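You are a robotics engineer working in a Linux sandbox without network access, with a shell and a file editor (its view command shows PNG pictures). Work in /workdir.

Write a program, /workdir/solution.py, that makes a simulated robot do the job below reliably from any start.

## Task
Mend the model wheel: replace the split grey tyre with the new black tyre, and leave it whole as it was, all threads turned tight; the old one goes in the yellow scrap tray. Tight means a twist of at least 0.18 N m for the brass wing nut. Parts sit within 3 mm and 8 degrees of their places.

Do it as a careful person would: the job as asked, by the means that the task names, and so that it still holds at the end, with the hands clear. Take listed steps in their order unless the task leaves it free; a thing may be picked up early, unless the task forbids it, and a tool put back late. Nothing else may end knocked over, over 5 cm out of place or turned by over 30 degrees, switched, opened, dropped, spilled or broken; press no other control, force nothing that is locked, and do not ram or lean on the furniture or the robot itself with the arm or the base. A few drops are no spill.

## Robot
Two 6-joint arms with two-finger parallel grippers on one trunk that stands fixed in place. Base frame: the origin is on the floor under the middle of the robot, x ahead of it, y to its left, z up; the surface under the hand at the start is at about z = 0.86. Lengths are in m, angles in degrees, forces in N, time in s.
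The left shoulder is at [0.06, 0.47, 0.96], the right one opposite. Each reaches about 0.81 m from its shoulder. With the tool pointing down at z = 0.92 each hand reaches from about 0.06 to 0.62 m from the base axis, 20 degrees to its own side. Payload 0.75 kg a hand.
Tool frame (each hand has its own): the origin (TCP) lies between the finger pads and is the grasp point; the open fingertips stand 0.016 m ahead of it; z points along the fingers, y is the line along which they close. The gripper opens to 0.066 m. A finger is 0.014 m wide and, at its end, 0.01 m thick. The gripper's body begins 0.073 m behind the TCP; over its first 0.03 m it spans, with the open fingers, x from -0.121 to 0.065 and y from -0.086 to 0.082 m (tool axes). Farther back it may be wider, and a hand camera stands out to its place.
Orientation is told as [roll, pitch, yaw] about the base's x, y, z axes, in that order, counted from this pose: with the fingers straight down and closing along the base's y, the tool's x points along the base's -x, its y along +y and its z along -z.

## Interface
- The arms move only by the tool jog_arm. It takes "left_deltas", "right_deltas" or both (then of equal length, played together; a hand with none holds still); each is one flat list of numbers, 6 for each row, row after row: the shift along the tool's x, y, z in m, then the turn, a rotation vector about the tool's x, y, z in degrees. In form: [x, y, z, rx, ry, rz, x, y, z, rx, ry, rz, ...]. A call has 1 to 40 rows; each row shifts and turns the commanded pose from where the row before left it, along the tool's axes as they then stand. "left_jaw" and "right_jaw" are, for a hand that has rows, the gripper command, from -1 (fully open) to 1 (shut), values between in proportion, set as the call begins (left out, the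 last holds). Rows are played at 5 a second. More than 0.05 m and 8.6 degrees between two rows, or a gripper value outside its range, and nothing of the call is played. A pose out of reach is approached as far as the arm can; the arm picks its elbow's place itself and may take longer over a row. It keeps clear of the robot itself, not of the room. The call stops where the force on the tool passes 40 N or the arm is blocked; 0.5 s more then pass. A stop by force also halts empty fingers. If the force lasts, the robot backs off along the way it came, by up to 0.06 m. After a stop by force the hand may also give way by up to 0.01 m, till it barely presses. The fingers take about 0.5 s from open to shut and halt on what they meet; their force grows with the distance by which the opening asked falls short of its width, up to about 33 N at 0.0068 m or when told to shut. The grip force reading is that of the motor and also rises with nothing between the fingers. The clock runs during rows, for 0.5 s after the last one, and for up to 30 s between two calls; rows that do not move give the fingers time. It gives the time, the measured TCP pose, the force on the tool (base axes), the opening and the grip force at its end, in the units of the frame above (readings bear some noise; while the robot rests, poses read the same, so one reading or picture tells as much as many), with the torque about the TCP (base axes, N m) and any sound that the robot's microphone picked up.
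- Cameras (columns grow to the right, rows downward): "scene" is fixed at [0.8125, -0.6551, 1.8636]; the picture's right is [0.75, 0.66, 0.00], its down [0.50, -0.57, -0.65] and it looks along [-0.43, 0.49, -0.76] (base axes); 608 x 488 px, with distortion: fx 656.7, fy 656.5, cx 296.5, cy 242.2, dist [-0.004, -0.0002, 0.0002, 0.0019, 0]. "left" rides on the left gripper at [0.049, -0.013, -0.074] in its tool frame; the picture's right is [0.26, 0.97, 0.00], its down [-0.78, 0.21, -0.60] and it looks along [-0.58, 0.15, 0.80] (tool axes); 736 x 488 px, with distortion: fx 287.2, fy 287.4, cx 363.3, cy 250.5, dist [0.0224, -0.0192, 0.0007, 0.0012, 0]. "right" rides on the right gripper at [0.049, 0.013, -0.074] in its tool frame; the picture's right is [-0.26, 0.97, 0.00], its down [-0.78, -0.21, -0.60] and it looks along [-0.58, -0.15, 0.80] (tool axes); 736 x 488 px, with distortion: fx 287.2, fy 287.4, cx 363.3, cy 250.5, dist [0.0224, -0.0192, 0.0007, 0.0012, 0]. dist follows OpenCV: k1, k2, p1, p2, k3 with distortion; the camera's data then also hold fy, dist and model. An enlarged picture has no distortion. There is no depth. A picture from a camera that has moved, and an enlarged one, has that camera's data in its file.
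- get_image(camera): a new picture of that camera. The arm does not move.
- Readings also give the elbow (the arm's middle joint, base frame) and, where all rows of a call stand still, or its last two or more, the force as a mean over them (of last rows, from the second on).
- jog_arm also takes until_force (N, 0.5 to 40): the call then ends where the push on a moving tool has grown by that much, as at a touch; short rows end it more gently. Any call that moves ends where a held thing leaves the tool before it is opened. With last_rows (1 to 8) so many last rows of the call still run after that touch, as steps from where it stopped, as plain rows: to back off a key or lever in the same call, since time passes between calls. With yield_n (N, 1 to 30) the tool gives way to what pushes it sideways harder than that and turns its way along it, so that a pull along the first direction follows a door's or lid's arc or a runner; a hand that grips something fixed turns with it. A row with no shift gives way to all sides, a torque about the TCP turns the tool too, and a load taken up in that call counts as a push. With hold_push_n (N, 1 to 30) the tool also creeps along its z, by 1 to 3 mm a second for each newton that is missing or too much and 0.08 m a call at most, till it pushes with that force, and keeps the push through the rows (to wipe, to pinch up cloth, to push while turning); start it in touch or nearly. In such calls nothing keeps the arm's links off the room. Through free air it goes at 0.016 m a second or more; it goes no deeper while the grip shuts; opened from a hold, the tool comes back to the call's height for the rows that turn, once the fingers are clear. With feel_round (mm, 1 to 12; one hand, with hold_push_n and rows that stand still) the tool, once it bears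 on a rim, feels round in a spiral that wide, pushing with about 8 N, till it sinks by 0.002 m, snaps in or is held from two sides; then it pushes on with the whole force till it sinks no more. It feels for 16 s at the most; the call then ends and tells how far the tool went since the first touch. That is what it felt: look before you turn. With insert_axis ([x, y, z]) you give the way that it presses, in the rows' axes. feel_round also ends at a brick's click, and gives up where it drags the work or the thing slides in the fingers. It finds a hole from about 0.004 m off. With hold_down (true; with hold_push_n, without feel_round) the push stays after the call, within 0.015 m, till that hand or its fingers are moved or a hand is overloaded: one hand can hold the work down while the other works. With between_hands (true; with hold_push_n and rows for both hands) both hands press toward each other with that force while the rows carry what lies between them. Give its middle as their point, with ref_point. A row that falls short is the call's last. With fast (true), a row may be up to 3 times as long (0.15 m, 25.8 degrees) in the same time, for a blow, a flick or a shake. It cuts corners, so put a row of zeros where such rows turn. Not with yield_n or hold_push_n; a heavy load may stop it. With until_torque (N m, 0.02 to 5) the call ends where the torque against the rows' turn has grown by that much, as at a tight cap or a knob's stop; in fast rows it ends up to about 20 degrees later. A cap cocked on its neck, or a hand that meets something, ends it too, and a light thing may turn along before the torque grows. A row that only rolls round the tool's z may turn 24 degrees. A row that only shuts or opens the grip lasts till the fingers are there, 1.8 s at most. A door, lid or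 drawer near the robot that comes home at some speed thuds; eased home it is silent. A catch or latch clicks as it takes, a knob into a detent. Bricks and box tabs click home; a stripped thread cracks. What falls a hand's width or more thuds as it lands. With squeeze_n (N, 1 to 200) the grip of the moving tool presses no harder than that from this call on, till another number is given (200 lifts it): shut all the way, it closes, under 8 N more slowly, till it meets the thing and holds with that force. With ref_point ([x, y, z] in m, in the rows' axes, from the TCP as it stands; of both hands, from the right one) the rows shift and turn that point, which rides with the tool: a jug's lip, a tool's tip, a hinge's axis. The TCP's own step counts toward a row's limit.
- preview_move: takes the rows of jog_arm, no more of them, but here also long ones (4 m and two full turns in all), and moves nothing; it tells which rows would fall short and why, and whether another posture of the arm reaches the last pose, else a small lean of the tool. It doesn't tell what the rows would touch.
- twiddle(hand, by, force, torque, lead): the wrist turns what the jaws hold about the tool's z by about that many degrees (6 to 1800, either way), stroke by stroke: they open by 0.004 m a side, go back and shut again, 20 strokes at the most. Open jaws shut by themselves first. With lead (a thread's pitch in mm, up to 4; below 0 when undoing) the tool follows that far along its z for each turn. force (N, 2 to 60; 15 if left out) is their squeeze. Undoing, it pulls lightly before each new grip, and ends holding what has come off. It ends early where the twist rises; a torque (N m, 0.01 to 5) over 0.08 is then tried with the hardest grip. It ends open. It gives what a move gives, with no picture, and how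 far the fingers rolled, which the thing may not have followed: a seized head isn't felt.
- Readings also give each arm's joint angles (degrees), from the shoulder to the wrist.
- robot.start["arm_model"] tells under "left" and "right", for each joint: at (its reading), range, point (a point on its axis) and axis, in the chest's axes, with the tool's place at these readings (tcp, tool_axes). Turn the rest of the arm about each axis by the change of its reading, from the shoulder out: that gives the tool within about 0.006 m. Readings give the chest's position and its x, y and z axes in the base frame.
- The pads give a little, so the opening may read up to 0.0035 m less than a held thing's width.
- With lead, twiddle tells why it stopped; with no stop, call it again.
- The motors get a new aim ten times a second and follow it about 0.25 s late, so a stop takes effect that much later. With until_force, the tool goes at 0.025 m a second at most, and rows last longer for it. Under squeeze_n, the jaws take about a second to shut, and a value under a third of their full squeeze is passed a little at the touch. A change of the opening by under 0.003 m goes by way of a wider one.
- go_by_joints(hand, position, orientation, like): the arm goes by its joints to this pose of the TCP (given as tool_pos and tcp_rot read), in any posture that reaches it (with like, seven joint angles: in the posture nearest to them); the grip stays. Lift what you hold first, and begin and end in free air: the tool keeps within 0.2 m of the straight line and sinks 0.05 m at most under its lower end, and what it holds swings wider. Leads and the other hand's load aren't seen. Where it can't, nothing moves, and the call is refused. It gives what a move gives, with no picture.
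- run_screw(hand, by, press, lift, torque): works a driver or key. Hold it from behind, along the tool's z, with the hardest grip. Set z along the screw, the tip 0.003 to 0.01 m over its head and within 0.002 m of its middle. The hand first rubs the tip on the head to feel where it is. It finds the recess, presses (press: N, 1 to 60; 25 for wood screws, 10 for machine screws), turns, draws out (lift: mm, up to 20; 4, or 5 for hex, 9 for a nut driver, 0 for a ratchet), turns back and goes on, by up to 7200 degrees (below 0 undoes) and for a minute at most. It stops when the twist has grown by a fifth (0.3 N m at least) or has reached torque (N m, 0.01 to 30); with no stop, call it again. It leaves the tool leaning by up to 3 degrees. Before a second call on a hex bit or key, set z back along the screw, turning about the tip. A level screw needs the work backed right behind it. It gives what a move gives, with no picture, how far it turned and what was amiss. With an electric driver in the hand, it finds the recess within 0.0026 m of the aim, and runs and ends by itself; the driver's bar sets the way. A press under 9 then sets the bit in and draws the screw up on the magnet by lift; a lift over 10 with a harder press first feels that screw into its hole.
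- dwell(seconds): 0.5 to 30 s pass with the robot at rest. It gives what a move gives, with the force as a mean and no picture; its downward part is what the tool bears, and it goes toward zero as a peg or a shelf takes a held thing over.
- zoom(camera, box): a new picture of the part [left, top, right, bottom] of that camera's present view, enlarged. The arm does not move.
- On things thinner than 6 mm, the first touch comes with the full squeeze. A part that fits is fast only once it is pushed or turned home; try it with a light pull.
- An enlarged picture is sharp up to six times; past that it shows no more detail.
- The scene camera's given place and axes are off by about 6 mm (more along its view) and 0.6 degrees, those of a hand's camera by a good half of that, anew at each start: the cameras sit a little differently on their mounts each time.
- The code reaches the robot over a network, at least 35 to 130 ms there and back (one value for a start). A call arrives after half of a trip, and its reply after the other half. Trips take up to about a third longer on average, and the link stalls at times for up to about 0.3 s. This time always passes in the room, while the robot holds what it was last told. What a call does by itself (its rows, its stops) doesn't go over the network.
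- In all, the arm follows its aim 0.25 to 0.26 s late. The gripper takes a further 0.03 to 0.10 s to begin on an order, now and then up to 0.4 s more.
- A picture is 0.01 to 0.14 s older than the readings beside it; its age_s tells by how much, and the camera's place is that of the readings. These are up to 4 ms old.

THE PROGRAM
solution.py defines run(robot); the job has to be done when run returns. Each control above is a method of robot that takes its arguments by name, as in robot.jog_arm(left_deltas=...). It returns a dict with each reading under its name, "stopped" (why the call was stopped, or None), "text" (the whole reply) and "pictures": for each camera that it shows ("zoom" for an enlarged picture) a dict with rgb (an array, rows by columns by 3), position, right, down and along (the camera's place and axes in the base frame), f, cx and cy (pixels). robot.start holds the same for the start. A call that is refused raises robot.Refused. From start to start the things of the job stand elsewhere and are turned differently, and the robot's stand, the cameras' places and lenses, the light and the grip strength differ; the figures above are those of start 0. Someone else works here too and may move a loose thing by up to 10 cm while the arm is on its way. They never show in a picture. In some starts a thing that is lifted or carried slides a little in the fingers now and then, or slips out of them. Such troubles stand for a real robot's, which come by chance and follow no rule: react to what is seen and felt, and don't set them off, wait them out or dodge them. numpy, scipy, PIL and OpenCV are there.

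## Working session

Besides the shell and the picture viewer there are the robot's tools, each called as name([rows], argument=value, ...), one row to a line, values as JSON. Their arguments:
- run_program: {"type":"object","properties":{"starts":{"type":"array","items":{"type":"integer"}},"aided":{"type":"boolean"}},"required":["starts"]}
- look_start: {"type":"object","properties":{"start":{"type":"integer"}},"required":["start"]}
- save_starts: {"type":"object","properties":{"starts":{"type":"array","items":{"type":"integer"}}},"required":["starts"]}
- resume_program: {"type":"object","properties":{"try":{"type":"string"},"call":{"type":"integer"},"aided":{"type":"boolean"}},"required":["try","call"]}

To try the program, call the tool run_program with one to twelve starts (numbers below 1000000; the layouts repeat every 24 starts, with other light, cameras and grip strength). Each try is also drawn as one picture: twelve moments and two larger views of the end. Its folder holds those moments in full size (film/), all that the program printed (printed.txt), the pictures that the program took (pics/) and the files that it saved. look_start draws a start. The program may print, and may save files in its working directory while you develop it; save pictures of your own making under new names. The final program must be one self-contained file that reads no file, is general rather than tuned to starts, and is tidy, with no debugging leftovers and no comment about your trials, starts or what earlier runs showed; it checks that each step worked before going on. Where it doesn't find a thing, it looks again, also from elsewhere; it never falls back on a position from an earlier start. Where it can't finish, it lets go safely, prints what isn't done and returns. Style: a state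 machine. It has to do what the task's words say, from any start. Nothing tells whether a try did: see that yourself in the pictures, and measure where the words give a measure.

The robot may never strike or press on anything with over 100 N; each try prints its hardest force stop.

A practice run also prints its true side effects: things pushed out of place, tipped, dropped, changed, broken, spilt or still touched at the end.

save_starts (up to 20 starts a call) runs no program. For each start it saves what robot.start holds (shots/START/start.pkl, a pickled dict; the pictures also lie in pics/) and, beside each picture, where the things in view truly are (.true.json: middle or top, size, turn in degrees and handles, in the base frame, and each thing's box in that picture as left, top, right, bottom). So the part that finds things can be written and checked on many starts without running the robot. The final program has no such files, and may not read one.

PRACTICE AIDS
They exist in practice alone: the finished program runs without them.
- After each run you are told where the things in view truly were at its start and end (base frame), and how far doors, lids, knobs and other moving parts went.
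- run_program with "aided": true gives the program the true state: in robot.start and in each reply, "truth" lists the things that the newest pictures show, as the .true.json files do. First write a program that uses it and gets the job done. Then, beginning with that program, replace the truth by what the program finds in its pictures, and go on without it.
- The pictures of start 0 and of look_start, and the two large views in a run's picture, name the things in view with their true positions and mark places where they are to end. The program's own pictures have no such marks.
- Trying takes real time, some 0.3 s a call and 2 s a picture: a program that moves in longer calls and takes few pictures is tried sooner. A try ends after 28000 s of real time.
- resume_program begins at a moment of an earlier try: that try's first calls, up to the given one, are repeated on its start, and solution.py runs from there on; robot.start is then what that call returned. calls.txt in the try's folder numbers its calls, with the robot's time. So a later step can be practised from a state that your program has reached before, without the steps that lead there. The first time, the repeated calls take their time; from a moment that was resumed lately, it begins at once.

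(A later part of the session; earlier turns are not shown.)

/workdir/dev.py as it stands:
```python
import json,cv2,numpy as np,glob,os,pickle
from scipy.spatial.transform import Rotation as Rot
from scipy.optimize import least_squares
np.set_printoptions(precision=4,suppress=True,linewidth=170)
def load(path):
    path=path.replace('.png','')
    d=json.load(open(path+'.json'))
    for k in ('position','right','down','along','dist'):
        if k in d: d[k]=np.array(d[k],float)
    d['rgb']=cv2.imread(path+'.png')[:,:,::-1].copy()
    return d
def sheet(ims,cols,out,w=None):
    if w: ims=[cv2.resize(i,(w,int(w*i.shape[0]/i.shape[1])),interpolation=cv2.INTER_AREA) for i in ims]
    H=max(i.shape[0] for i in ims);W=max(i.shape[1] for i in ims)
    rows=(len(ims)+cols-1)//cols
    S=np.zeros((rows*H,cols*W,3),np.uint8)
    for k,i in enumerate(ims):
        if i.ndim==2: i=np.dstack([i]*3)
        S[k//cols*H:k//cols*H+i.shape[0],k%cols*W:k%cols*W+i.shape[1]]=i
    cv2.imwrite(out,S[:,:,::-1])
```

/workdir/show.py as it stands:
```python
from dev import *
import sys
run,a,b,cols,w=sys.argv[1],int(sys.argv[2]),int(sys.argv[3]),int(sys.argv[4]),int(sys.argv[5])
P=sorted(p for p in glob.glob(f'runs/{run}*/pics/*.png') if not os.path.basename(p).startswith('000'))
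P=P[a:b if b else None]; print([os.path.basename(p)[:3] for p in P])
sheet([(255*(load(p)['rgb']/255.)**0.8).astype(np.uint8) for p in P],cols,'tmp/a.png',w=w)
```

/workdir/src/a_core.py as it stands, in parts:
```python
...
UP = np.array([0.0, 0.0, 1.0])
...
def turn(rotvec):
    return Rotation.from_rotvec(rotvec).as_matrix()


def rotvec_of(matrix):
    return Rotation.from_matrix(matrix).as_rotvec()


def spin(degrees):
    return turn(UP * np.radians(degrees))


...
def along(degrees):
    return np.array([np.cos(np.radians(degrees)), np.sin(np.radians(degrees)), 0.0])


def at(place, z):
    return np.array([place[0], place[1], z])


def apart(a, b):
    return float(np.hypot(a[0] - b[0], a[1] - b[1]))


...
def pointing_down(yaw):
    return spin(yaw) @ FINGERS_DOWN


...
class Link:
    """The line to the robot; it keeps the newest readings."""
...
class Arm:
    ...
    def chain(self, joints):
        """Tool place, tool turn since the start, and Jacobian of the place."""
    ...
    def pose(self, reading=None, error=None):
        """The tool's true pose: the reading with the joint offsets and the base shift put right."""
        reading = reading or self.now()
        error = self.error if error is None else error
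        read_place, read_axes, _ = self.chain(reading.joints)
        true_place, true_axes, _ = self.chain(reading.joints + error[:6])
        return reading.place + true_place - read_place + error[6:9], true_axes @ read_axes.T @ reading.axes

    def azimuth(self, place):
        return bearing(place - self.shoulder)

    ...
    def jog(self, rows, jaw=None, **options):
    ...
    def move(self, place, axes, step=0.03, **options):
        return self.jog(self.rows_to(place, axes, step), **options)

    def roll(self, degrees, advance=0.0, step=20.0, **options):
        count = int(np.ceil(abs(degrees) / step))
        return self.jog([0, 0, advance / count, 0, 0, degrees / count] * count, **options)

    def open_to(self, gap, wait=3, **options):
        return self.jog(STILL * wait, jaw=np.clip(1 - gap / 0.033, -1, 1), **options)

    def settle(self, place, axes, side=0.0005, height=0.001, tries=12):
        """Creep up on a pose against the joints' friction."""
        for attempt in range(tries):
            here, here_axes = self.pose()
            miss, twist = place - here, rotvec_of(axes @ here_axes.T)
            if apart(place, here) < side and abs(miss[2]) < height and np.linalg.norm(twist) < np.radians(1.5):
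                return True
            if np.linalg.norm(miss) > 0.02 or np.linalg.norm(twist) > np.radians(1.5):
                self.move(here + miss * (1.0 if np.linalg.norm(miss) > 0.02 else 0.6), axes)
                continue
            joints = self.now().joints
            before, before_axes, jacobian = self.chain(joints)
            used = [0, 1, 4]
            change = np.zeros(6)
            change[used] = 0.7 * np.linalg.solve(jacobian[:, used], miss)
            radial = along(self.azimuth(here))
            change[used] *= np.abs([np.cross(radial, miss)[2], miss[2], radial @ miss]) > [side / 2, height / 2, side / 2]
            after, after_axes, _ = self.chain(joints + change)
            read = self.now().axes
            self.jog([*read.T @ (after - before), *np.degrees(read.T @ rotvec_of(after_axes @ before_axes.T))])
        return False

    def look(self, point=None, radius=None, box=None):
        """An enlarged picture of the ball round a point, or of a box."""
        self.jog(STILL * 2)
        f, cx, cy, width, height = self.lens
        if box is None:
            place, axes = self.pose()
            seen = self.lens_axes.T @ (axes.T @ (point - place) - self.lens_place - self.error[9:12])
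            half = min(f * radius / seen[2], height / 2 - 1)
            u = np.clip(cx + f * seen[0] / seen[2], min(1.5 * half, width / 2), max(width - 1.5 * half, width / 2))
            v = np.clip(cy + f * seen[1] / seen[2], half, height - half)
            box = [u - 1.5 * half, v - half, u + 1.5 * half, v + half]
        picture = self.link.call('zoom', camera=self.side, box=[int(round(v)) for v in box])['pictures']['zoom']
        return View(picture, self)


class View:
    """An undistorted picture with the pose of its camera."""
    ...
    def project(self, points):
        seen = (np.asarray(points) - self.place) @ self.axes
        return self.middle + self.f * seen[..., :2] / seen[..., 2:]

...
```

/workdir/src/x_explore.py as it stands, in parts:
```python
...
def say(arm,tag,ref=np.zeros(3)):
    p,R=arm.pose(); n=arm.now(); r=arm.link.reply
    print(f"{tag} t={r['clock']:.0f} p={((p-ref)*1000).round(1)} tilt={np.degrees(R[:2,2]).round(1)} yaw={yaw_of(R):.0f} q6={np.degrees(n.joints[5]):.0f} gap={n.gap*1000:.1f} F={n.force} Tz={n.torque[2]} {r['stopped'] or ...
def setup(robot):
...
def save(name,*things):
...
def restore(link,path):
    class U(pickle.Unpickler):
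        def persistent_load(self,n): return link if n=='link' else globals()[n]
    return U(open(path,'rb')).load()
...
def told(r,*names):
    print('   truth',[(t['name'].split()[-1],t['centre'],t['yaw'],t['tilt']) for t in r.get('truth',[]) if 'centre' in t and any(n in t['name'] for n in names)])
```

View /workdir/tmp/a.png

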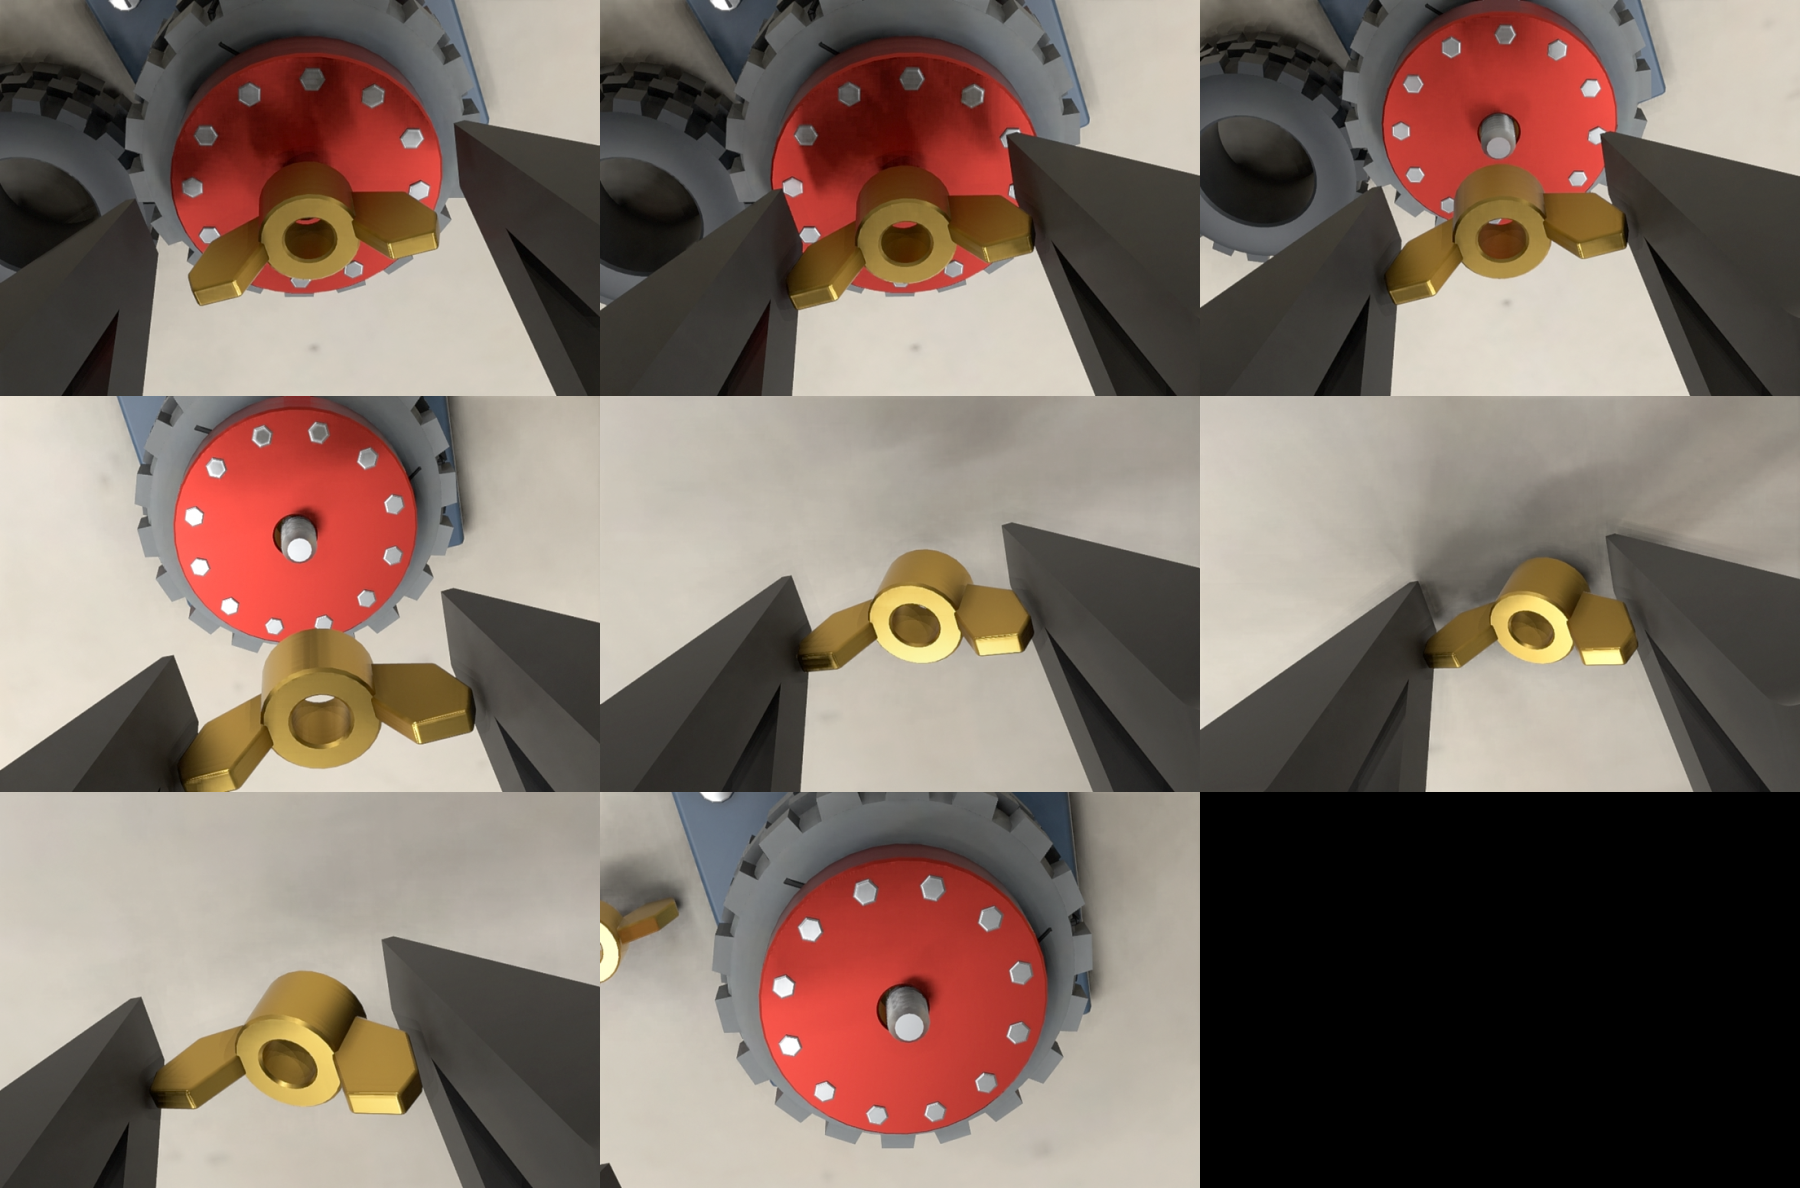

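```bash
cd /workdir && tail -1 runs/016_start4/calls.txt; cat > body.py <<'EOF'

def run(robot):
    link=Link(robot); a,o,W,T,obs=restore(link,'/workdir/runs/013_start4/state.pkl')
    W0=at(W,0); az=a.azimuth(W); D=pointing_down(az)
    a.settle(at(W,0.955),D,0.001,0.002); a.settle(at(W,0.936),D,side=0.001,height=0.001); say(a,'down',W0)
    a.open_to(0,5); say(a,'shut',W0); a.look(at(W,0.92),0.035)
    a.move(at(W,0.975),D,step=0.005); say(a,'lift',W0); a.look(at(W,0.95),0.035); told(link.reply,'ring','tyre','rim')
    S=at(W,0)+[0.0,-0.15,0]
    a.move(at(S,0.975),D);a.move(at(S,0.90),D); a.settle(at(S,0.89),D,0.002,0.002); say(a,'over',S); a.look(at(S,0.87),0.035)
    for k in range(4):
        a.jog([0,0,0.002,0,0,0]*3); say(a,'down',S)
    told(link.reply,'ring')
    a.open_to(0.06); a.move(at(S,0.92),D); a.look(at(S,0.87),0.035); told(link.reply,'ring')
    a.move(at(S,0.98),D); a.move(at(W,0.97),D,jaw=-1); a.look(at(W,0.91),0.04)
    a.settle(at(W,0.945),D,0.001,0.002); a.settle(at(W,0.912),D,0.0015,0.002); say(a,'down',W0)
    a.open_to(0,5); say(a,'shut',W0); a.look(at(W,0.91),0.04)
    for k in range(5):
        a.jog([0,0,-0.004,0,0,0]*3); say(a,'up',W0); 
    a.look(at(W,0.95),0.045); told(link.reply,'tyre','rim')
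    S=at(T['yellow scrap tray']['centre'],0); 
    a.move(at(W,0.98),D); a.move(at(W,0.98)-0.06*along(az),D); a.look(at(W,0.91),0.04)
    S=at(W,0)+[0.0,-0.24,0]
    a.move(at(S,0.98),D); a.move(at(S,0.88),D,step=0.01); a.open_to(0.066); a.move(at(S,0.98),D); a.look(at(S,0.87),0.04)
    a.move(at(W,0.97),D); a.look(at(W,0.91),0.04); told(link.reply,'tyre','rim')
    z=robot.zoom(camera='scene',box=[260,250,380,370])
EOF
cat src/a_core.py src/x_explore.py body.py > solution.py
```

```text
196 242.8 s zoom
```

resume_program(try="016_start4", call=196, aided=true)

```text
start 4: the program ran to its end; ended at 305 s after 63 calls; force stops 0; side effects: none; picture: runs/017_start4/film.png
truly, at the start (base frame, m): new black tyre middle [0.332, -0.074, 0.872], turned 77.0 degrees; red bead ring middle [0.4, -0.07, 0.922], turned -90.0 degrees; brass wing nut middle [0.4, -0.07, 0.935], turned -90.0 degrees; split grey tyre middle [0.4, -0.07, 0.906], turned -90.0 degrees; yellow scrap tray top [0.403, 0.079, 0.864], turned -65.0 degrees; yellow scrap tray middle [0.403, 0.079, 0.872], turned -65.0 degrees; failed grey print with shifted layers middle [0.556, -0.169, 0.867], turned 164.0 degrees; right catch of the spare battery middle [0.596, -0.05, 0.919], slid to -0.0 (shut 0.0, open 0.003); battery charger plug middle [0.65, 0.148, 0.96], turned 0.0 degrees; battery charger cord middle [0.625, 0.09, 0.874]; spare drill battery middle [0.63, -0.05, 0.918], turned 0.0 degrees; battery charger middle [0.63, -0.07, 0.884], turned 0.0 degrees
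truly, at the end (base frame, m): new black tyre middle [0.332, -0.074, 0.872], turned 77.0 degrees; red bead ring middle [0.402, -0.22, 0.864], turned -56.0 degrees; brass wing nut middle [0.394, -0.125, 0.869], turned -92.0 degrees; split grey tyre middle [0.412, -0.301, 0.872], turned -55.0 degrees; yellow scrap tray top [0.403, 0.079, 0.864], turned -65.0 degrees; silver wheel rim middle [0.393, -0.074, 0.916], turned -59.0 degrees; yellow scrap tray middle [0.403, 0.079, 0.872], turned -65.0 degrees; failed grey print with shifted layers middle [0.556, -0.169, 0.867], turned 164.0 degrees; spare drill battery middle [0.63, -0.05, 0.918], turned 0.0 degrees; battery charger middle [0.63, -0.07, 0.884], turned 0.0 degrees; battery charger cord middle [0.625, 0.09, 0.874]; battery charger plug middle [0.65, 0.148, 0.96], turned 0.0 degrees; wooden backing block middle [0.65, -0.29, 0.879], turned 94.0 degrees; sanding block middle [0.8, -0.12, 0.875], turned 170.0 degrees
truly, parts that move: right catch of the spare battery slides from 0 (shut) to 3 (open) mm: -0 at the start, -0 to -0 on the way, -0 at the end
down t=250 p=[ -0.1  -0.  935. ] tilt=[0.6 0.7] yaw=50 q6=2 gap=66.0 F=[ 3.3  4.9 -1.1] Tz=-0.02  
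shut t=252 p=[ -0.1  -0.5 935.7] tilt=[0.6 0.6] yaw=50 q6=2 gap=39.4 F=[4.7 5.6 0.1] Tz=0.0  
lift t=256 p=[ -1.9  -0.5 977. ] tilt=[0.1 0.3] yaw=50 q6=2 gap=39.4 F=[-1.7 -2.5 -3.6] Tz=-0.03  
   truth [('tyre', [0.332, -0.074, 0.872], 77.0, 0), ('ring', [0.398, -0.07, 0.964], -55.0, 1), ('tyre', [0.4, -0.07, 0.906], -55.0, 0), ('rim', [0.4, -0.07, 0.911], -57.0, 0)]
over t=261 p=[  0.2  -0.2 889.6] tilt=[0.2 0.2] yaw=49 q6=-11 gap=39.4 F=[0.3 1.1 1.8] Tz=-0.06  
down t=263 p=[  1.2  -0.2 883.6] tilt=[ 0.2 -0.1] yaw=50 q6=-11 gap=39.4 F=[0.9 0.7 2.4] Tz=-0.06  
down t=264 p=[  1.2  -0.4 878.5] tilt=[ 0.3 -0. ] yaw=50 q6=-11 gap=39.4 F=[0.7 0.1 2.1] Tz=-0.01  
down t=265 p=[  2.3   0.1 876.9] tilt=[0.6 0.2] yaw=49 q6=-11 gap=39.4 F=[-0.9 -0.6 13.9] Tz=-0.01  
down t=266 p=[  3.2   0.7 876.8] tilt=[0.9 0.4] yaw=49 q6=-11 gap=39.4 F=[-4.8 -3.1 23.7] Tz=0.03  
   truth [('ring', [0.401, -0.219, 0.864], -55.0, 0)]
   truth [('ring', [0.402, -0.22, 0.864], -56.0, 0)]
down t=280 p=[ -0.1   0.2 913.3] tilt=[-0.1 -0.2] yaw=49 q6=2 gap=65.6 F=[-2.3 -2.3 -0.1] Tz=-0.02  
shut t=282 p=[ -0.   -0.6 913. ] tilt=[-0.2 -0.4] yaw=49 q6=2 gap=56.1 F=[-2.9 -4.7  0.6] Tz=0.02  
up t=284 p=[ -0.1  -1.2 918.3] tilt=[-0.5 -0.6] yaw=49 q6=2 gap=56.1 F=[-1.8 -2.7 -4.1] Tz=0.0  
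up t=286 p=[ -0.9  -1.2 928.1] tilt=[-0.9 -0.9] yaw=49 q6=2 gap=56.1 F=[-1.3 -3.3 -4. ] Tz=-0.01  
up t=287 p=[ -3.7  -1.1 936. ] tilt=[-1.2 -1.6] yaw=49 q6=2 gap=56.1 F=[-2.5 -3.4 -2.5] Tz=-0.01  
up t=288 p=[ -3.6  -0.3 947. ] tilt=[-1.3 -1.7] yaw=50 q6=2 gap=56.1 F=[-2.2 -3.4 -3.6] Tz=0.01  
up t=289 p=[ -3.8   0.2 959.9] tilt=[-1.2 -1.6] yaw=50 q6=2 gap=56.1 F=[-2.1 -2.9 -2.2] Tz=-0.02  
   truth [('tyre', [0.332, -0.074, 0.872], 77.0, 0), ('tyre', [0.396, -0.069, 0.953], -54.0, 2), ('rim', [0.393, -0.074, 0.916], -59.0, 22)]
   truth [('tyre', [0.332, -0.074, 0.872], 77.0, 0), ('tyre', [0.412, -0.301, 0.872], -55.0, 0)]
```

```bash
cd /workdir && python show.py 017 0 0 4 480
```

```text
['231', '243', '246', '251', '260', '264', '276', '283', '288', '294', '297', '298']
```

View /workdir/tmp/a.png

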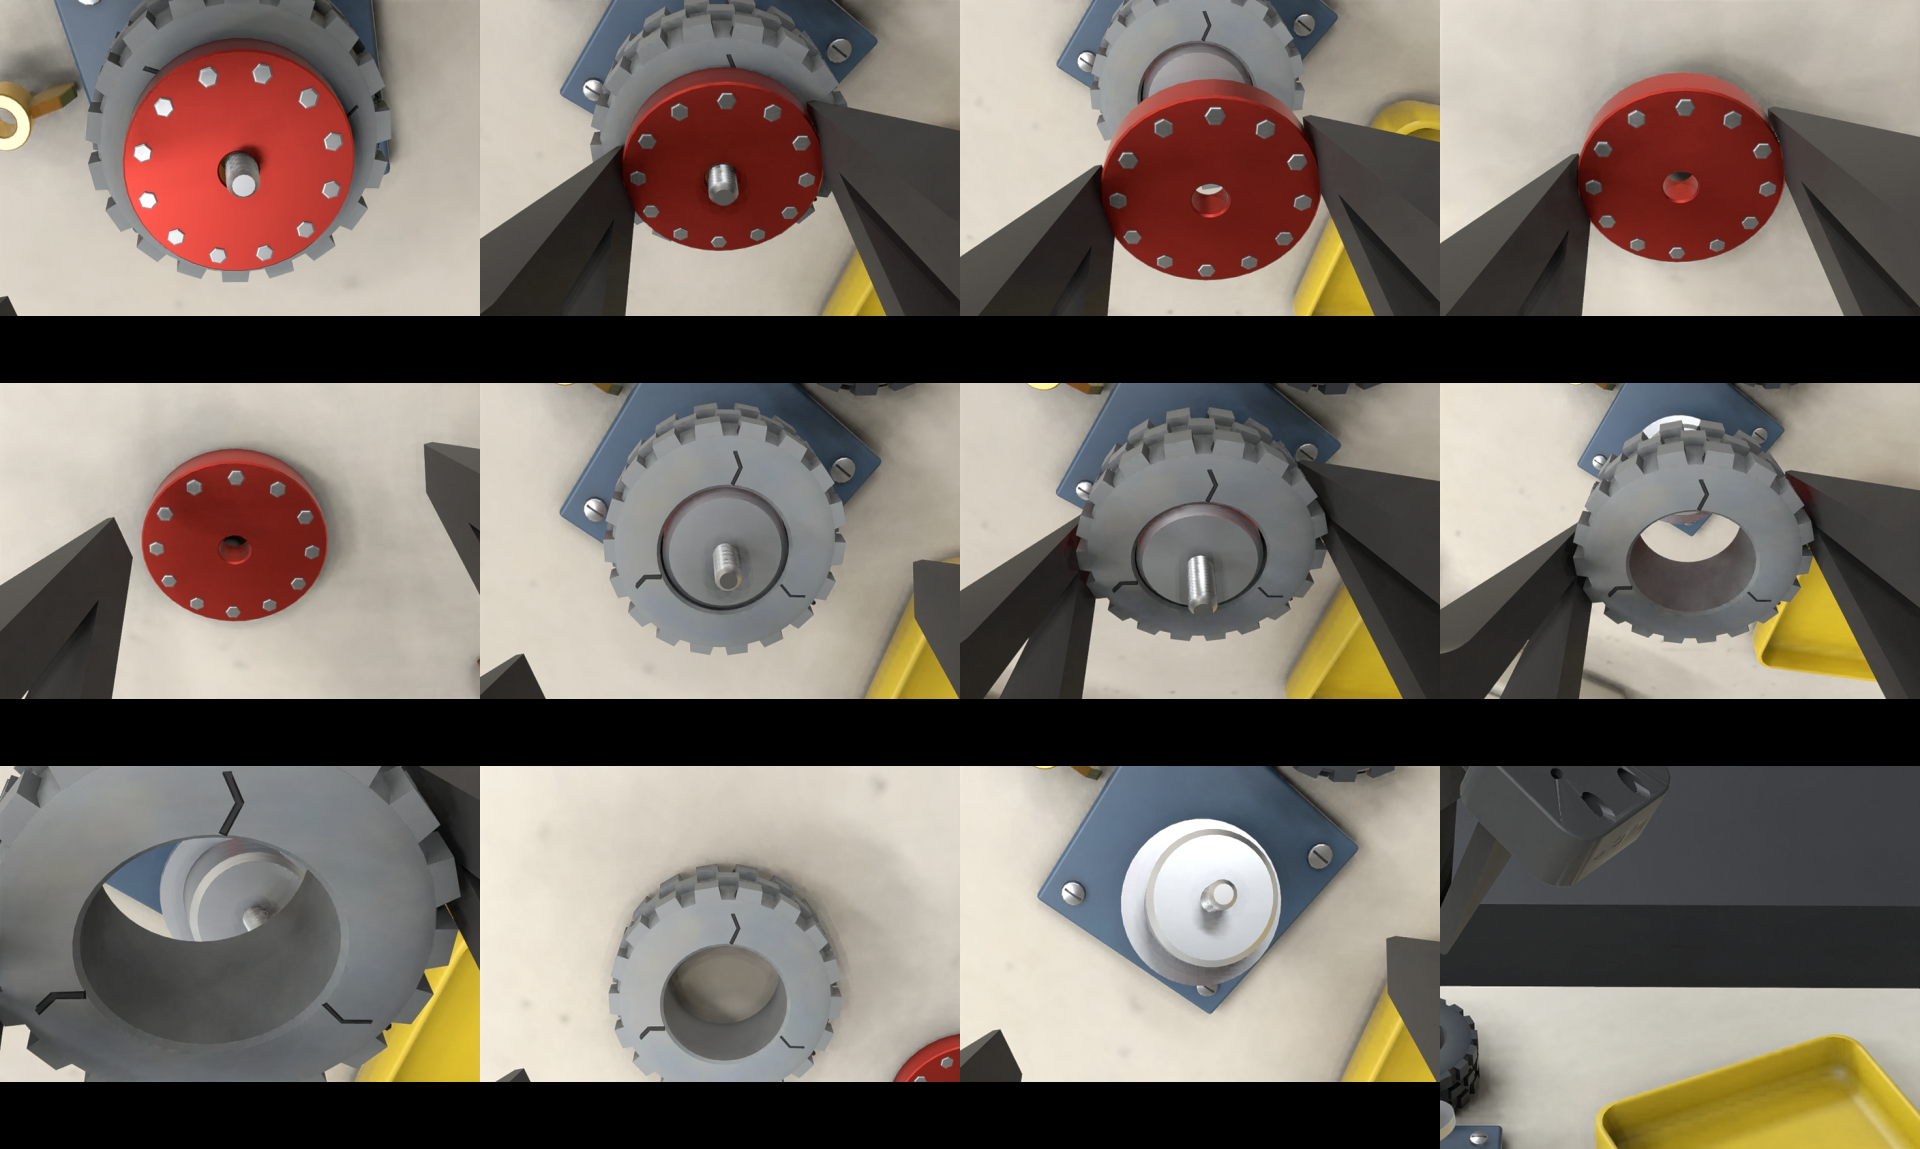

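```bash
cd /workdir && tail -1 runs/017_start4/calls.txt; cat > body.py <<'EOF'

def run(robot):
    link=Link(robot); a,o,W,T,obs=restore(link,'/workdir/runs/013_start4/state.pkl')
    W0=at(W,0); az=a.azimuth(W)
    sc=View(robot.get_image(camera='scene')['pictures']['scene']); 
    for tw,lean in[(0,30),(90,30),(-90,30),(160,15)]:
        y=az+tw; D=turn(np.cross(UP,along(y))*np.radians(-lean))@pointing_down(y)
        a.move(at(W,0.99)-0.07*along(y),D)
        a.move(at(W,0.925)-0.085*along(y),D); a.look(at(W,0.89),0.045); say(a,'side',W0); a.move(at(W,0.99)-0.07*along(y),D)
    a.move(at(W,1.05)+[-0.05,-0.2,0],pointing_down(az)); u,v=sc.project(at(W,0.89))
    z=robot.zoom(camera='scene',box=[int(u-50),int(v-40),int(u+50),int(v+40)])
    print([t for t in z['truth'] if 'rim' in t['name'] or 'stand' in t['name']])
EOF
cat src/a_core.py src/x_explore.py body.py > solution.py
```

```text
259 305.2 s zoom
```

resume_program(try="017_start4", call=259, aided=true)

```text
start 4: the program ran to its end; ended at 336 s after 23 calls; force stops 0; side effects: none; picture: runs/018_start4/film.png
truly, at the start (base frame, m): new black tyre middle [0.332, -0.074, 0.872], turned 77.0 degrees; red bead ring middle [0.4, -0.07, 0.922], turned -90.0 degrees; brass wing nut middle [0.4, -0.07, 0.935], turned -90.0 degrees; split grey tyre middle [0.4, -0.07, 0.906], turned -90.0 degrees; yellow scrap tray top [0.403, 0.079, 0.864], turned -65.0 degrees; yellow scrap tray middle [0.403, 0.079, 0.872], turned -65.0 degrees; failed grey print with shifted layers middle [0.556, -0.169, 0.867], turned 164.0 degrees; right catch of the spare battery middle [0.596, -0.05, 0.919], slid to -0.0 (shut 0.0, open 0.003); battery charger plug middle [0.65, 0.148, 0.96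], turned 0.0 degrees; battery charger cord middle [0.625, 0.09, 0.874]; spare drill battery middle [0.63, -0.05, 0.918], turned 0.0 degrees; battery charger middle [0.63, -0.07, 0.884], turned 0.0 degrees
truly, at the end (base frame, m): new black tyre middle [0.332, -0.074, 0.872], turned 77.0 degrees; red bead ring middle [0.401, -0.22, 0.864], turned -55.0 degrees; brass wing nut middle [0.394, -0.125, 0.869], turned -92.0 degrees; split grey tyre middle [0.402, -0.31, 0.872], turned -55.0 degrees; yellow scrap tray top [0.403, 0.079, 0.864], turned -65.0 degrees; silver wheel rim middle [0.4, -0.07, 0.911], turned -60.0 degrees; failed grey print with shifted layers middle [0.556, -0.169, 0.867], turned 164.0 degrees; wooden backing block middle [0.65, -0.29, 0.879], turned 94.0 degrees; right catch of the spare battery middle [0.596, -0.05, 0.919], slid to -0.0 (shut 0.0, open 0.003); spare drill battery middle [0.63, -0.05, 0.918], turned 0.0 degrees; battery charger middle [0.63, -0.07, 0.884], turned 0.0 degrees; yellow scrap tray middle [0.403, 0.079, 0.872], turned -65.0 degrees; white USB test lamp middle [0.597, -0.519, 0.864], turned 105.0 degrees; battery charger plug middle [0.65, 0.148, 0.96], turned 0.0 degrees
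truly, parts that move: right catch of the spare battery slides from 0 (shut) to 3 (open) mm: -0 at the start, -0 to -0 on the way, -0 at the end
side t=309 p=[-54.4 -62.8 934. ] tilt=[20.  22.1] yaw=49 q6=6 gap=66.1 F=[0.4 0.4 2.6] Tz=-0.02  
side t=316 p=[ 66.  -51.5 927.7] tilt=[-21.4  19.2] yaw=139 q6=-106 gap=66.1 F=[-2. -1.  1.] Tz=0.02  
side t=326 p=[-62.9  55.5 929.7] tilt=[ 22. -19.] yaw=-42 q6=111 gap=66.1 F=[-0.1  1.7  2.3] Tz=-0.08  
side t=332 p=[-21.   39.5 990.7] tilt=[ 12.7 -14.2] yaw=35 q6=19 gap=66.1 F=[-2.7 -4.1 -0.2] Tz=0.03  
[{'name': 'silver wheel rim', 'centre': [0.4, -0.07, 0.911], 'size': [0.042, 0.042, 0.043], 'yaw': -60.0, 'tilt': 0, 'foot_top_z': [0.89, 0.933]}]
```

```bash
cd /workdir && python show.py 018 0 0 3 600
```

```text
['300', '301', '305', '310', '316', '321', '324']
```

View /workdir/tmp/a.png

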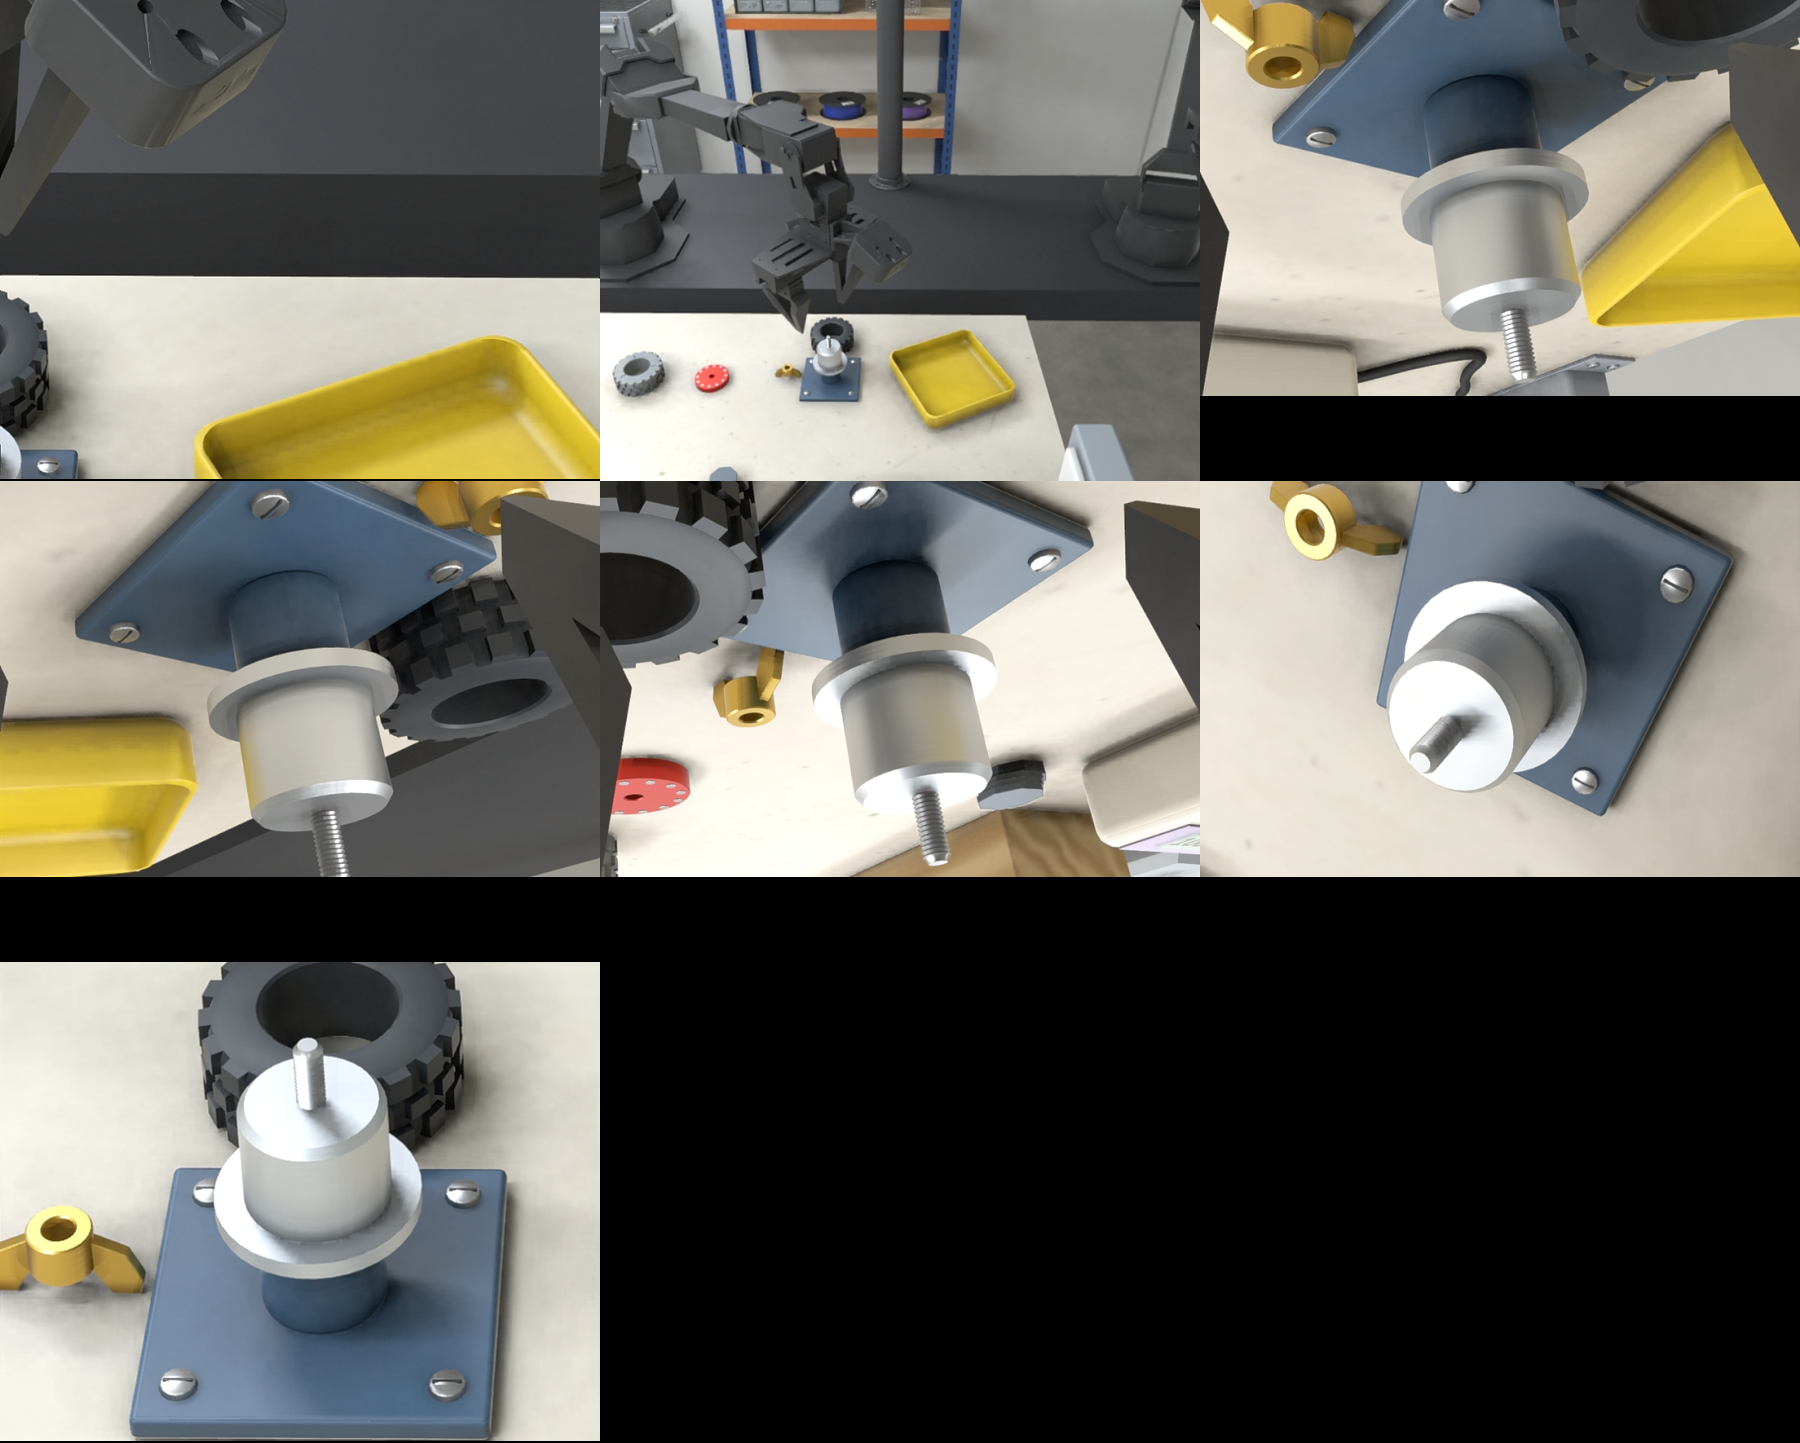

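```bash
cd /workdir && tail -1 runs/018_start4/calls.txt; cat > body.py <<'EOF'

def run(robot):
    link=Link(robot); a,o,W,T,obs=restore(link,'/workdir/runs/013_start4/state.pkl')
    W0=at(W,0); az=a.azimuth(W); D=pointing_down(az)
    sc=View(robot.get_image(camera='scene')['pictures']['scene']);  u,v=sc.project(at(W,0.90))
    def scene():
        z=robot.zoom(camera='scene',box=[int(u-40),int(v-40),int(u+40),int(v+30)]); told(z,'rim')
    a.move(at(W,0.97),D); a.settle(at(W,0.945),D,0.001,0.002); a.settle(at(W,0.922),D,0.001,0.002); say(a,'down',W0)
    a.open_to(0,5); say(a,'shut',W0); scene()
    for k in range(8):
        a.roll(10,step=5); say(a,'cw',W0); a.look(at(W,0.92),0.03) if k==7 else 0; told(link.reply,'rim')
    scene()
    a.roll(-40,step=5)
    for k in range(4):
        a.jog([0,0,-0.003,0,0,0]*3); say(a,'up',W0); scene()
    a.move(at(W,0.98)+[0,-0.06,0],D); say(a,'away',W0); scene()
    a.move(at(W,0.99)+[0,-0.06,0],turn(UP*0+[0,-np.radians(75),0])@pointing_down(0)); say(a,'tilted',W0)
    u,v=sc.project(a.pose()[0]); scene()
EOF
cat src/a_core.py src/x_explore.py body.py > solution.py
```

```text
282 335.9 s zoom
```

resume_program(try="018_start4", call=282, aided=true)

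```text
start 4: the program ran to its end; ended at 373 s after 42 calls; force stops 0; side effects: cw rim tipped; cw rim was pushed out of place; cw rim is still touched; picture: runs/019_start4/film.png
truly, at the start (base frame, m): new black tyre middle [0.332, -0.074, 0.872], turned 77.0 degrees; red bead ring middle [0.4, -0.07, 0.922], turned -90.0 degrees; brass wing nut middle [0.4, -0.07, 0.935], turned -90.0 degrees; split grey tyre middle [0.4, -0.07, 0.906], turned -90.0 degrees; yellow scrap tray top [0.403, 0.079, 0.864], turned -65.0 degrees; yellow scrap tray middle [0.403, 0.079, 0.872], turned -65.0 degrees; failed grey print with shifted layers middle [0.556, -0.169, 0.867], turned 164.0 degrees; right catch of the spare battery middle [0.596, -0.05, 0.919], slid to -0.0 (shut 0.0, open 0.003); battery charger plug middle [0.65, 0.148, 0.96], turned 0.0 degrees; battery charger cord middle [0.625, 0.09, 0.874]; spare drill battery middle [0.63, -0.05, 0.918], turned 0.0 degrees; battery charger middle [0.63, -0.07, 0.884], turned 0.0 degrees
truly, at the end (base frame, m): new black tyre middle [0.332, -0.074, 0.872], turned 77.0 degrees; red bead ring middle [0.401, -0.22, 0.864], turned -55.0 degrees; brass wing nut middle [0.394, -0.125, 0.869], turned -92.0 degrees; split grey tyre middle [0.402, -0.31, 0.872], turned -55.0 degrees; yellow scrap tray top [0.403, 0.079, 0.864], turned -65.0 degrees; silver wheel rim middle [0.424, -0.146, 0.992], turned -81.0 degrees; failed grey print with shifted layers middle [0.556, -0.169, 0.867], turned 164.0 degrees; right catch of the spare battery middle [0.596, -0.05, 0.919], slid to -0.0 (shut 0.0, open 0.003); spare drill battery middle [0.63, -0.05, 0.918], turned 0.0 degrees; yellow scrap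 tray middle [0.403, 0.079, 0.872], turned -65.0 degrees; battery charger middle [0.63, -0.07, 0.884], turned 0.0 degrees; wooden backing block middle [0.65, -0.29, 0.879], turned 94.0 degrees; battery charger cord middle [0.625, 0.09, 0.874]; battery charger plug middle [0.65, 0.148, 0.96], turned 0.0 degrees; sanding block middle [0.8, -0.12, 0.875], turned 170.0 degrees; white USB test lamp middle [0.597, -0.519, 0.864], turned 105.0 degrees
truly, parts that move: right catch of the spare battery slides from 0 (shut) to 3 (open) mm: -0 at the start, -0 to -0 on the way, -0 at the end
down t=349 p=[  0.4  -0.1 920.7] tilt=[ 0.1 -0.2] yaw=49 q6=2 gap=66.1 F=[ 3.5  3.9 -2.3] Tz=-0.01  
shut t=351 p=[  0.4  -0.  921.2] tilt=[ 0.2 -0.1] yaw=49 q6=2 gap=28.7 F=[ 3.2  3.7 -0.3] Tz=-0.01  
   truth [('rim', [0.4, -0.07, 0.912], -60.0, 0)]
cw t=352 p=[  0.3   0.  921.4] tilt=[ 0.2 -0.1] yaw=41 q6=10 gap=28.7 F=[ 1.   1.  -0.1] Tz=0.3  
   truth [('rim', [0.4, -0.07, 0.912], -67.0, 0)]
cw t=353 p=[  0.6   0.2 921.6] tilt=[0.4 0. ] yaw=32 q6=20 gap=28.3 F=[ 5.2  4.6 -1.3] Tz=0.38  
   truth [('rim', [0.4, -0.07, 0.912], -68.0, 0)]
cw t=354 p=[  0.4   0.1 921.7] tilt=[ 0.4 -0. ] yaw=22 q6=30 gap=28.5 F=[2.2 2.8 0.3] Tz=0.39  
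   truth [('rim', [0.4, -0.07, 0.912], -70.0, 0)]
cw t=355 p=[  0.2   0.1 921.8] tilt=[ 0.4 -0.1] yaw=12 q6=40 gap=28.7 F=[2.6 3.9 0.3] Tz=0.3  
   truth [('rim', [0.4, -0.07, 0.912], -69.0, 0)]
cw t=356 p=[  0.1   0.1 921.9] tilt=[ 0.4 -0. ] yaw=3 q6=49 gap=28.7 F=[6.2 6.7 0. ] Tz=0.46  
   truth [('rim', [0.4, -0.07, 0.912], -70.0, 0)]
cw t=357 p=[ -0.5   0.3 922.2] tilt=[ 0.3 -0. ] yaw=-9 q6=60 gap=28.7 F=[2.8 3.6 0.5] Tz=0.24  
   truth [('rim', [0.4, -0.07, 0.912], -69.0, 0)]
cw t=358 p=[ -0.5   0.5 922.2] tilt=[0.5 0.1] yaw=-17 q6=69 gap=28.5 F=[2.8 2.6 0. ] Tz=0.45  
   truth [('rim', [0.4, -0.07, 0.912], -70.0, 0)]
cw t=359 p=[ -2.3   1.4 922.2] tilt=[0.3 0.1] yaw=-28 q6=80 gap=28.6 F=[2.9 2.8 0.6] Tz=0.29  
   truth [('rim', [0.4, -0.07, 0.912], -68.0, 0)]
   truth [('rim', [0.4, -0.07, 0.912], -68.0, 0)]
up t=364 p=[ -2.   -0.4 924. ] tilt=[-0.  -0.2] yaw=8 q6=44 gap=28.5 F=[ -0.7  -1.2 -19.9] Tz=-0.22  
   truth [('rim', [0.4, -0.07, 0.913], -52.0, 1)]
up t=365 p=[ -3.7  -0.4 931.2] tilt=[-0.4 -0.6] yaw=9 q6=43 gap=28.5 F=[ -3.4  -4.1 -17.7] Tz=-0.1  
   truth [('rim', [0.4, -0.07, 0.913], -54.0, 2)]
up t=366 p=[ -3.1   0.8 942.2] tilt=[-0.2 -0.4] yaw=10 q6=42 gap=28.5 F=[ 0.1 -0.1 -3.9] Tz=0.01  
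   truth [('rim', [0.401, -0.068, 0.924], -54.0, 3)]
up t=368 p=[ -2.5   1.5 952.2] tilt=[-0.1 -0.3] yaw=10 q6=42 gap=28.5 F=[ 1.1 -0.2 -4.1] Tz=-0.01  
   truth [('rim', [0.401, -0.068, 0.933], -54.0, 3)]
away t=369 p=[ -0.4 -56.8 984.7] tilt=[0.7 0.7] yaw=50 q6=-2 gap=28.5 F=[6.1 6.6 0.3] Tz=-0.01  
   truth [('rim', [0.402, -0.124, 0.965], -10.0, 4)]
tilted t=373 p=[  6.9 -78.3 994.6] tilt=[55.2 -3.8] yaw=-4 q6=126 gap=28.3 F=[0.5 1.5 1.4] Tz=0.03  
   truth [('rim', [0.424, -0.146, 0.992], -81.0, 72)]
```

```bash
cd /workdir && python show.py 019 2 0 5 360
```

```text
['344', '355', '356', '359', '361', '363', '365', '367', '370']
```

View /workdir/tmp/a.png

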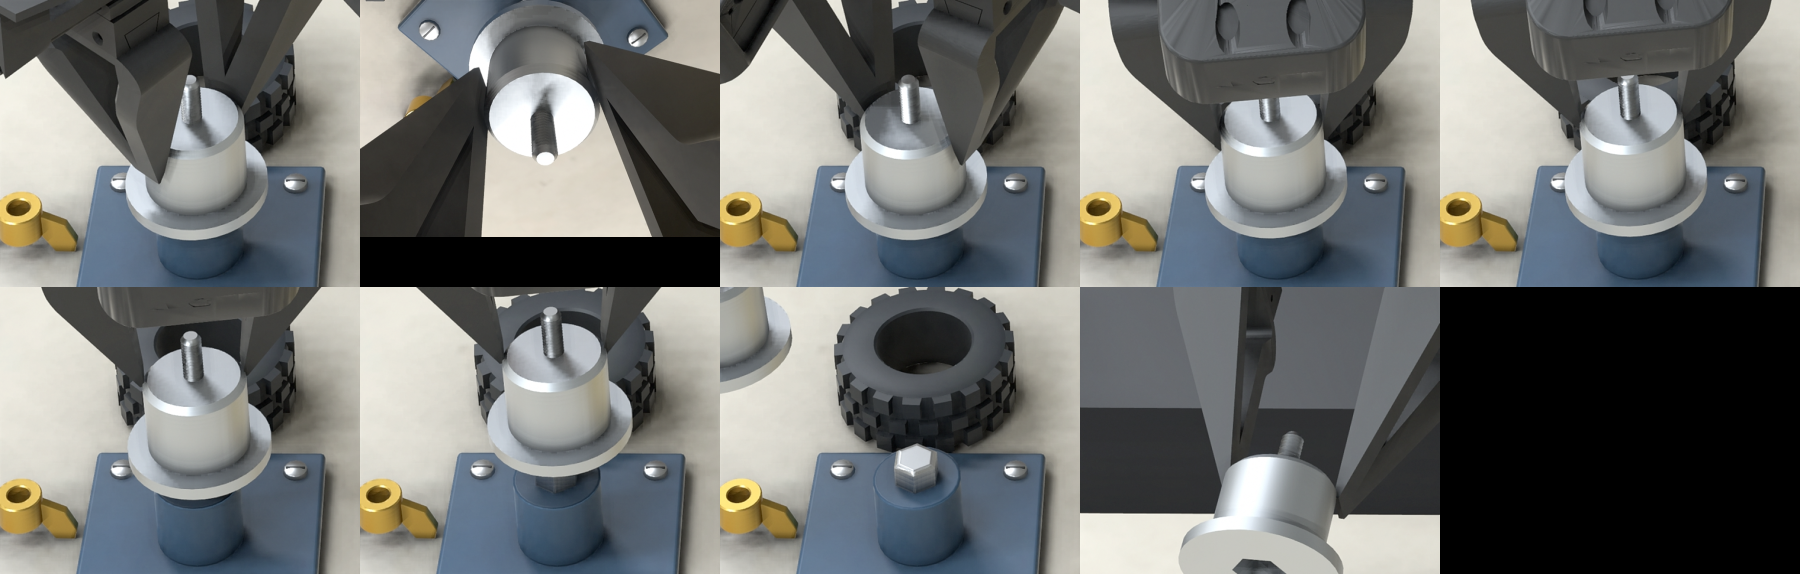

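```bash
cd /workdir && python - <<'EOF'
s=open('src/a_core.py').read()
i=s.index('    def settle('); j=s.index('    def look(')
s=s[:i]+'''    def nudge(self, shift, roll=0.0, count=1, **options):
        """A small shift by waist, shoulder and wrist pitch alone, so that the other joints stay put."""
        now = self.now()
        before, before_axes, jacobian = self.chain(now.joints)
        change = np.zeros(6)
        change[[0, 1, 4]] = np.linalg.solve(jacobian[:, [0, 1, 4]], shift)
        after, after_axes, _ = self.chain(now.joints + change)
        count = max(count, int(np.ceil(abs(roll) / 8)))
        rows, axes = [], now.axes
        for share in np.arange(1, count + 1) / count:
            turned = turn(share * rotvec_of(after_axes @ before_axes.T)) @ now.axes @ spin(share * roll)
            rows += [*axes.T @ (after - before) / count, *np.degrees(rotvec_of(axes.T @ turned))]
            axes = turned
        return self.jog(rows, **options)

    def sideways(self, place, slack):
        """The share of the level miss that is worth putting right now."""
        here = self.pose()[0]
        ways = np.array([along(self.azimuth(here)), along(self.azimuth(here) + 90)])
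        miss = ways @ (place - here)
        return 0.7 * (miss * (np.abs(miss) > slack)) @ ways

    def settle(self, place, axes, side=0.001, height=0.0015, tries=12):
        """Creep up on a pose against the joints' friction."""
        boost, last = 1.0, None
        for attempt in range(tries):
            here, here_axes = self.pose()
            miss, twist = place - here, np.degrees(np.linalg.norm(rotvec_of(axes @ here_axes.T)))
            if np.linalg.norm(miss) > 0.02 or twist > 2.0:
                self.move(here + miss * (1.0 if np.linalg.norm(miss) > 0.02 else 0.6), axes)
                continue
            if apart(place, here) < side and abs(miss[2]) < height:
                return True
            stuck = last is not None and abs(miss[2] - last) < 0.0005
            boost, last = boost * 1.7 if stuck else 1.0, miss[2]
            rise = 0.7 * miss[2] if abs(miss[2]) > 0.6 * height else 0.0
            self.nudge(self.sideways(place, side / 2) + UP * np.clip(rise * boost, -max(abs(rise), 0.004), max(abs(rise), 0.004)))
        return False

'''+s[j:]
open('src/a_core.py','w').write(s)
EOF
cat > body.py <<'EOF'

def run(robot):
    link,a,o,W,T,obs=setup(robot); save('state.pkl',a,o,W,T,obs)
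    W0=at(W,0); az=a.azimuth(W)
    yaw=-90; D=pointing_down(yaw)
    a.open_to(0.046); a.settle(at(W,0.965),D); say(a,'above',W0)
    for k in range(13):
        ok=a.settle(at(W,0.9455+min(k,10)*0.0005),D,0.0007,0.0012); say(a,f'back {ok}',W0)
        if k%3==0: a.look(at(W,0.93),0.03)
        a.open_to(0,4)
        if k==0:
            a.look(at(W,0.93),0.03)
            for i in range(12): a.roll(-5); say(a,'  ',W0)
            a.roll(-120)
        else: a.roll(-180)
        say(a,'  turned',W0); a.look(at(W,0.93),0.03) if k%3==0 else 0; told(link.reply,'nut','rim')
        if k==12: break
        a.open_to(0.046); a.roll(180)
    for k in range(12):
        a.nudge(a.sideways(W,0.0003)+UP*0.003); say(a,'up',W0)
        if a.pose()[0][2]>0.965: break
    a.look(at(W,0.94),0.03); told(link.reply,'nut','rim')
EOF
cat src/a_core.py src/x_explore.py body.py > solution.py
```

```text
(no output)
```

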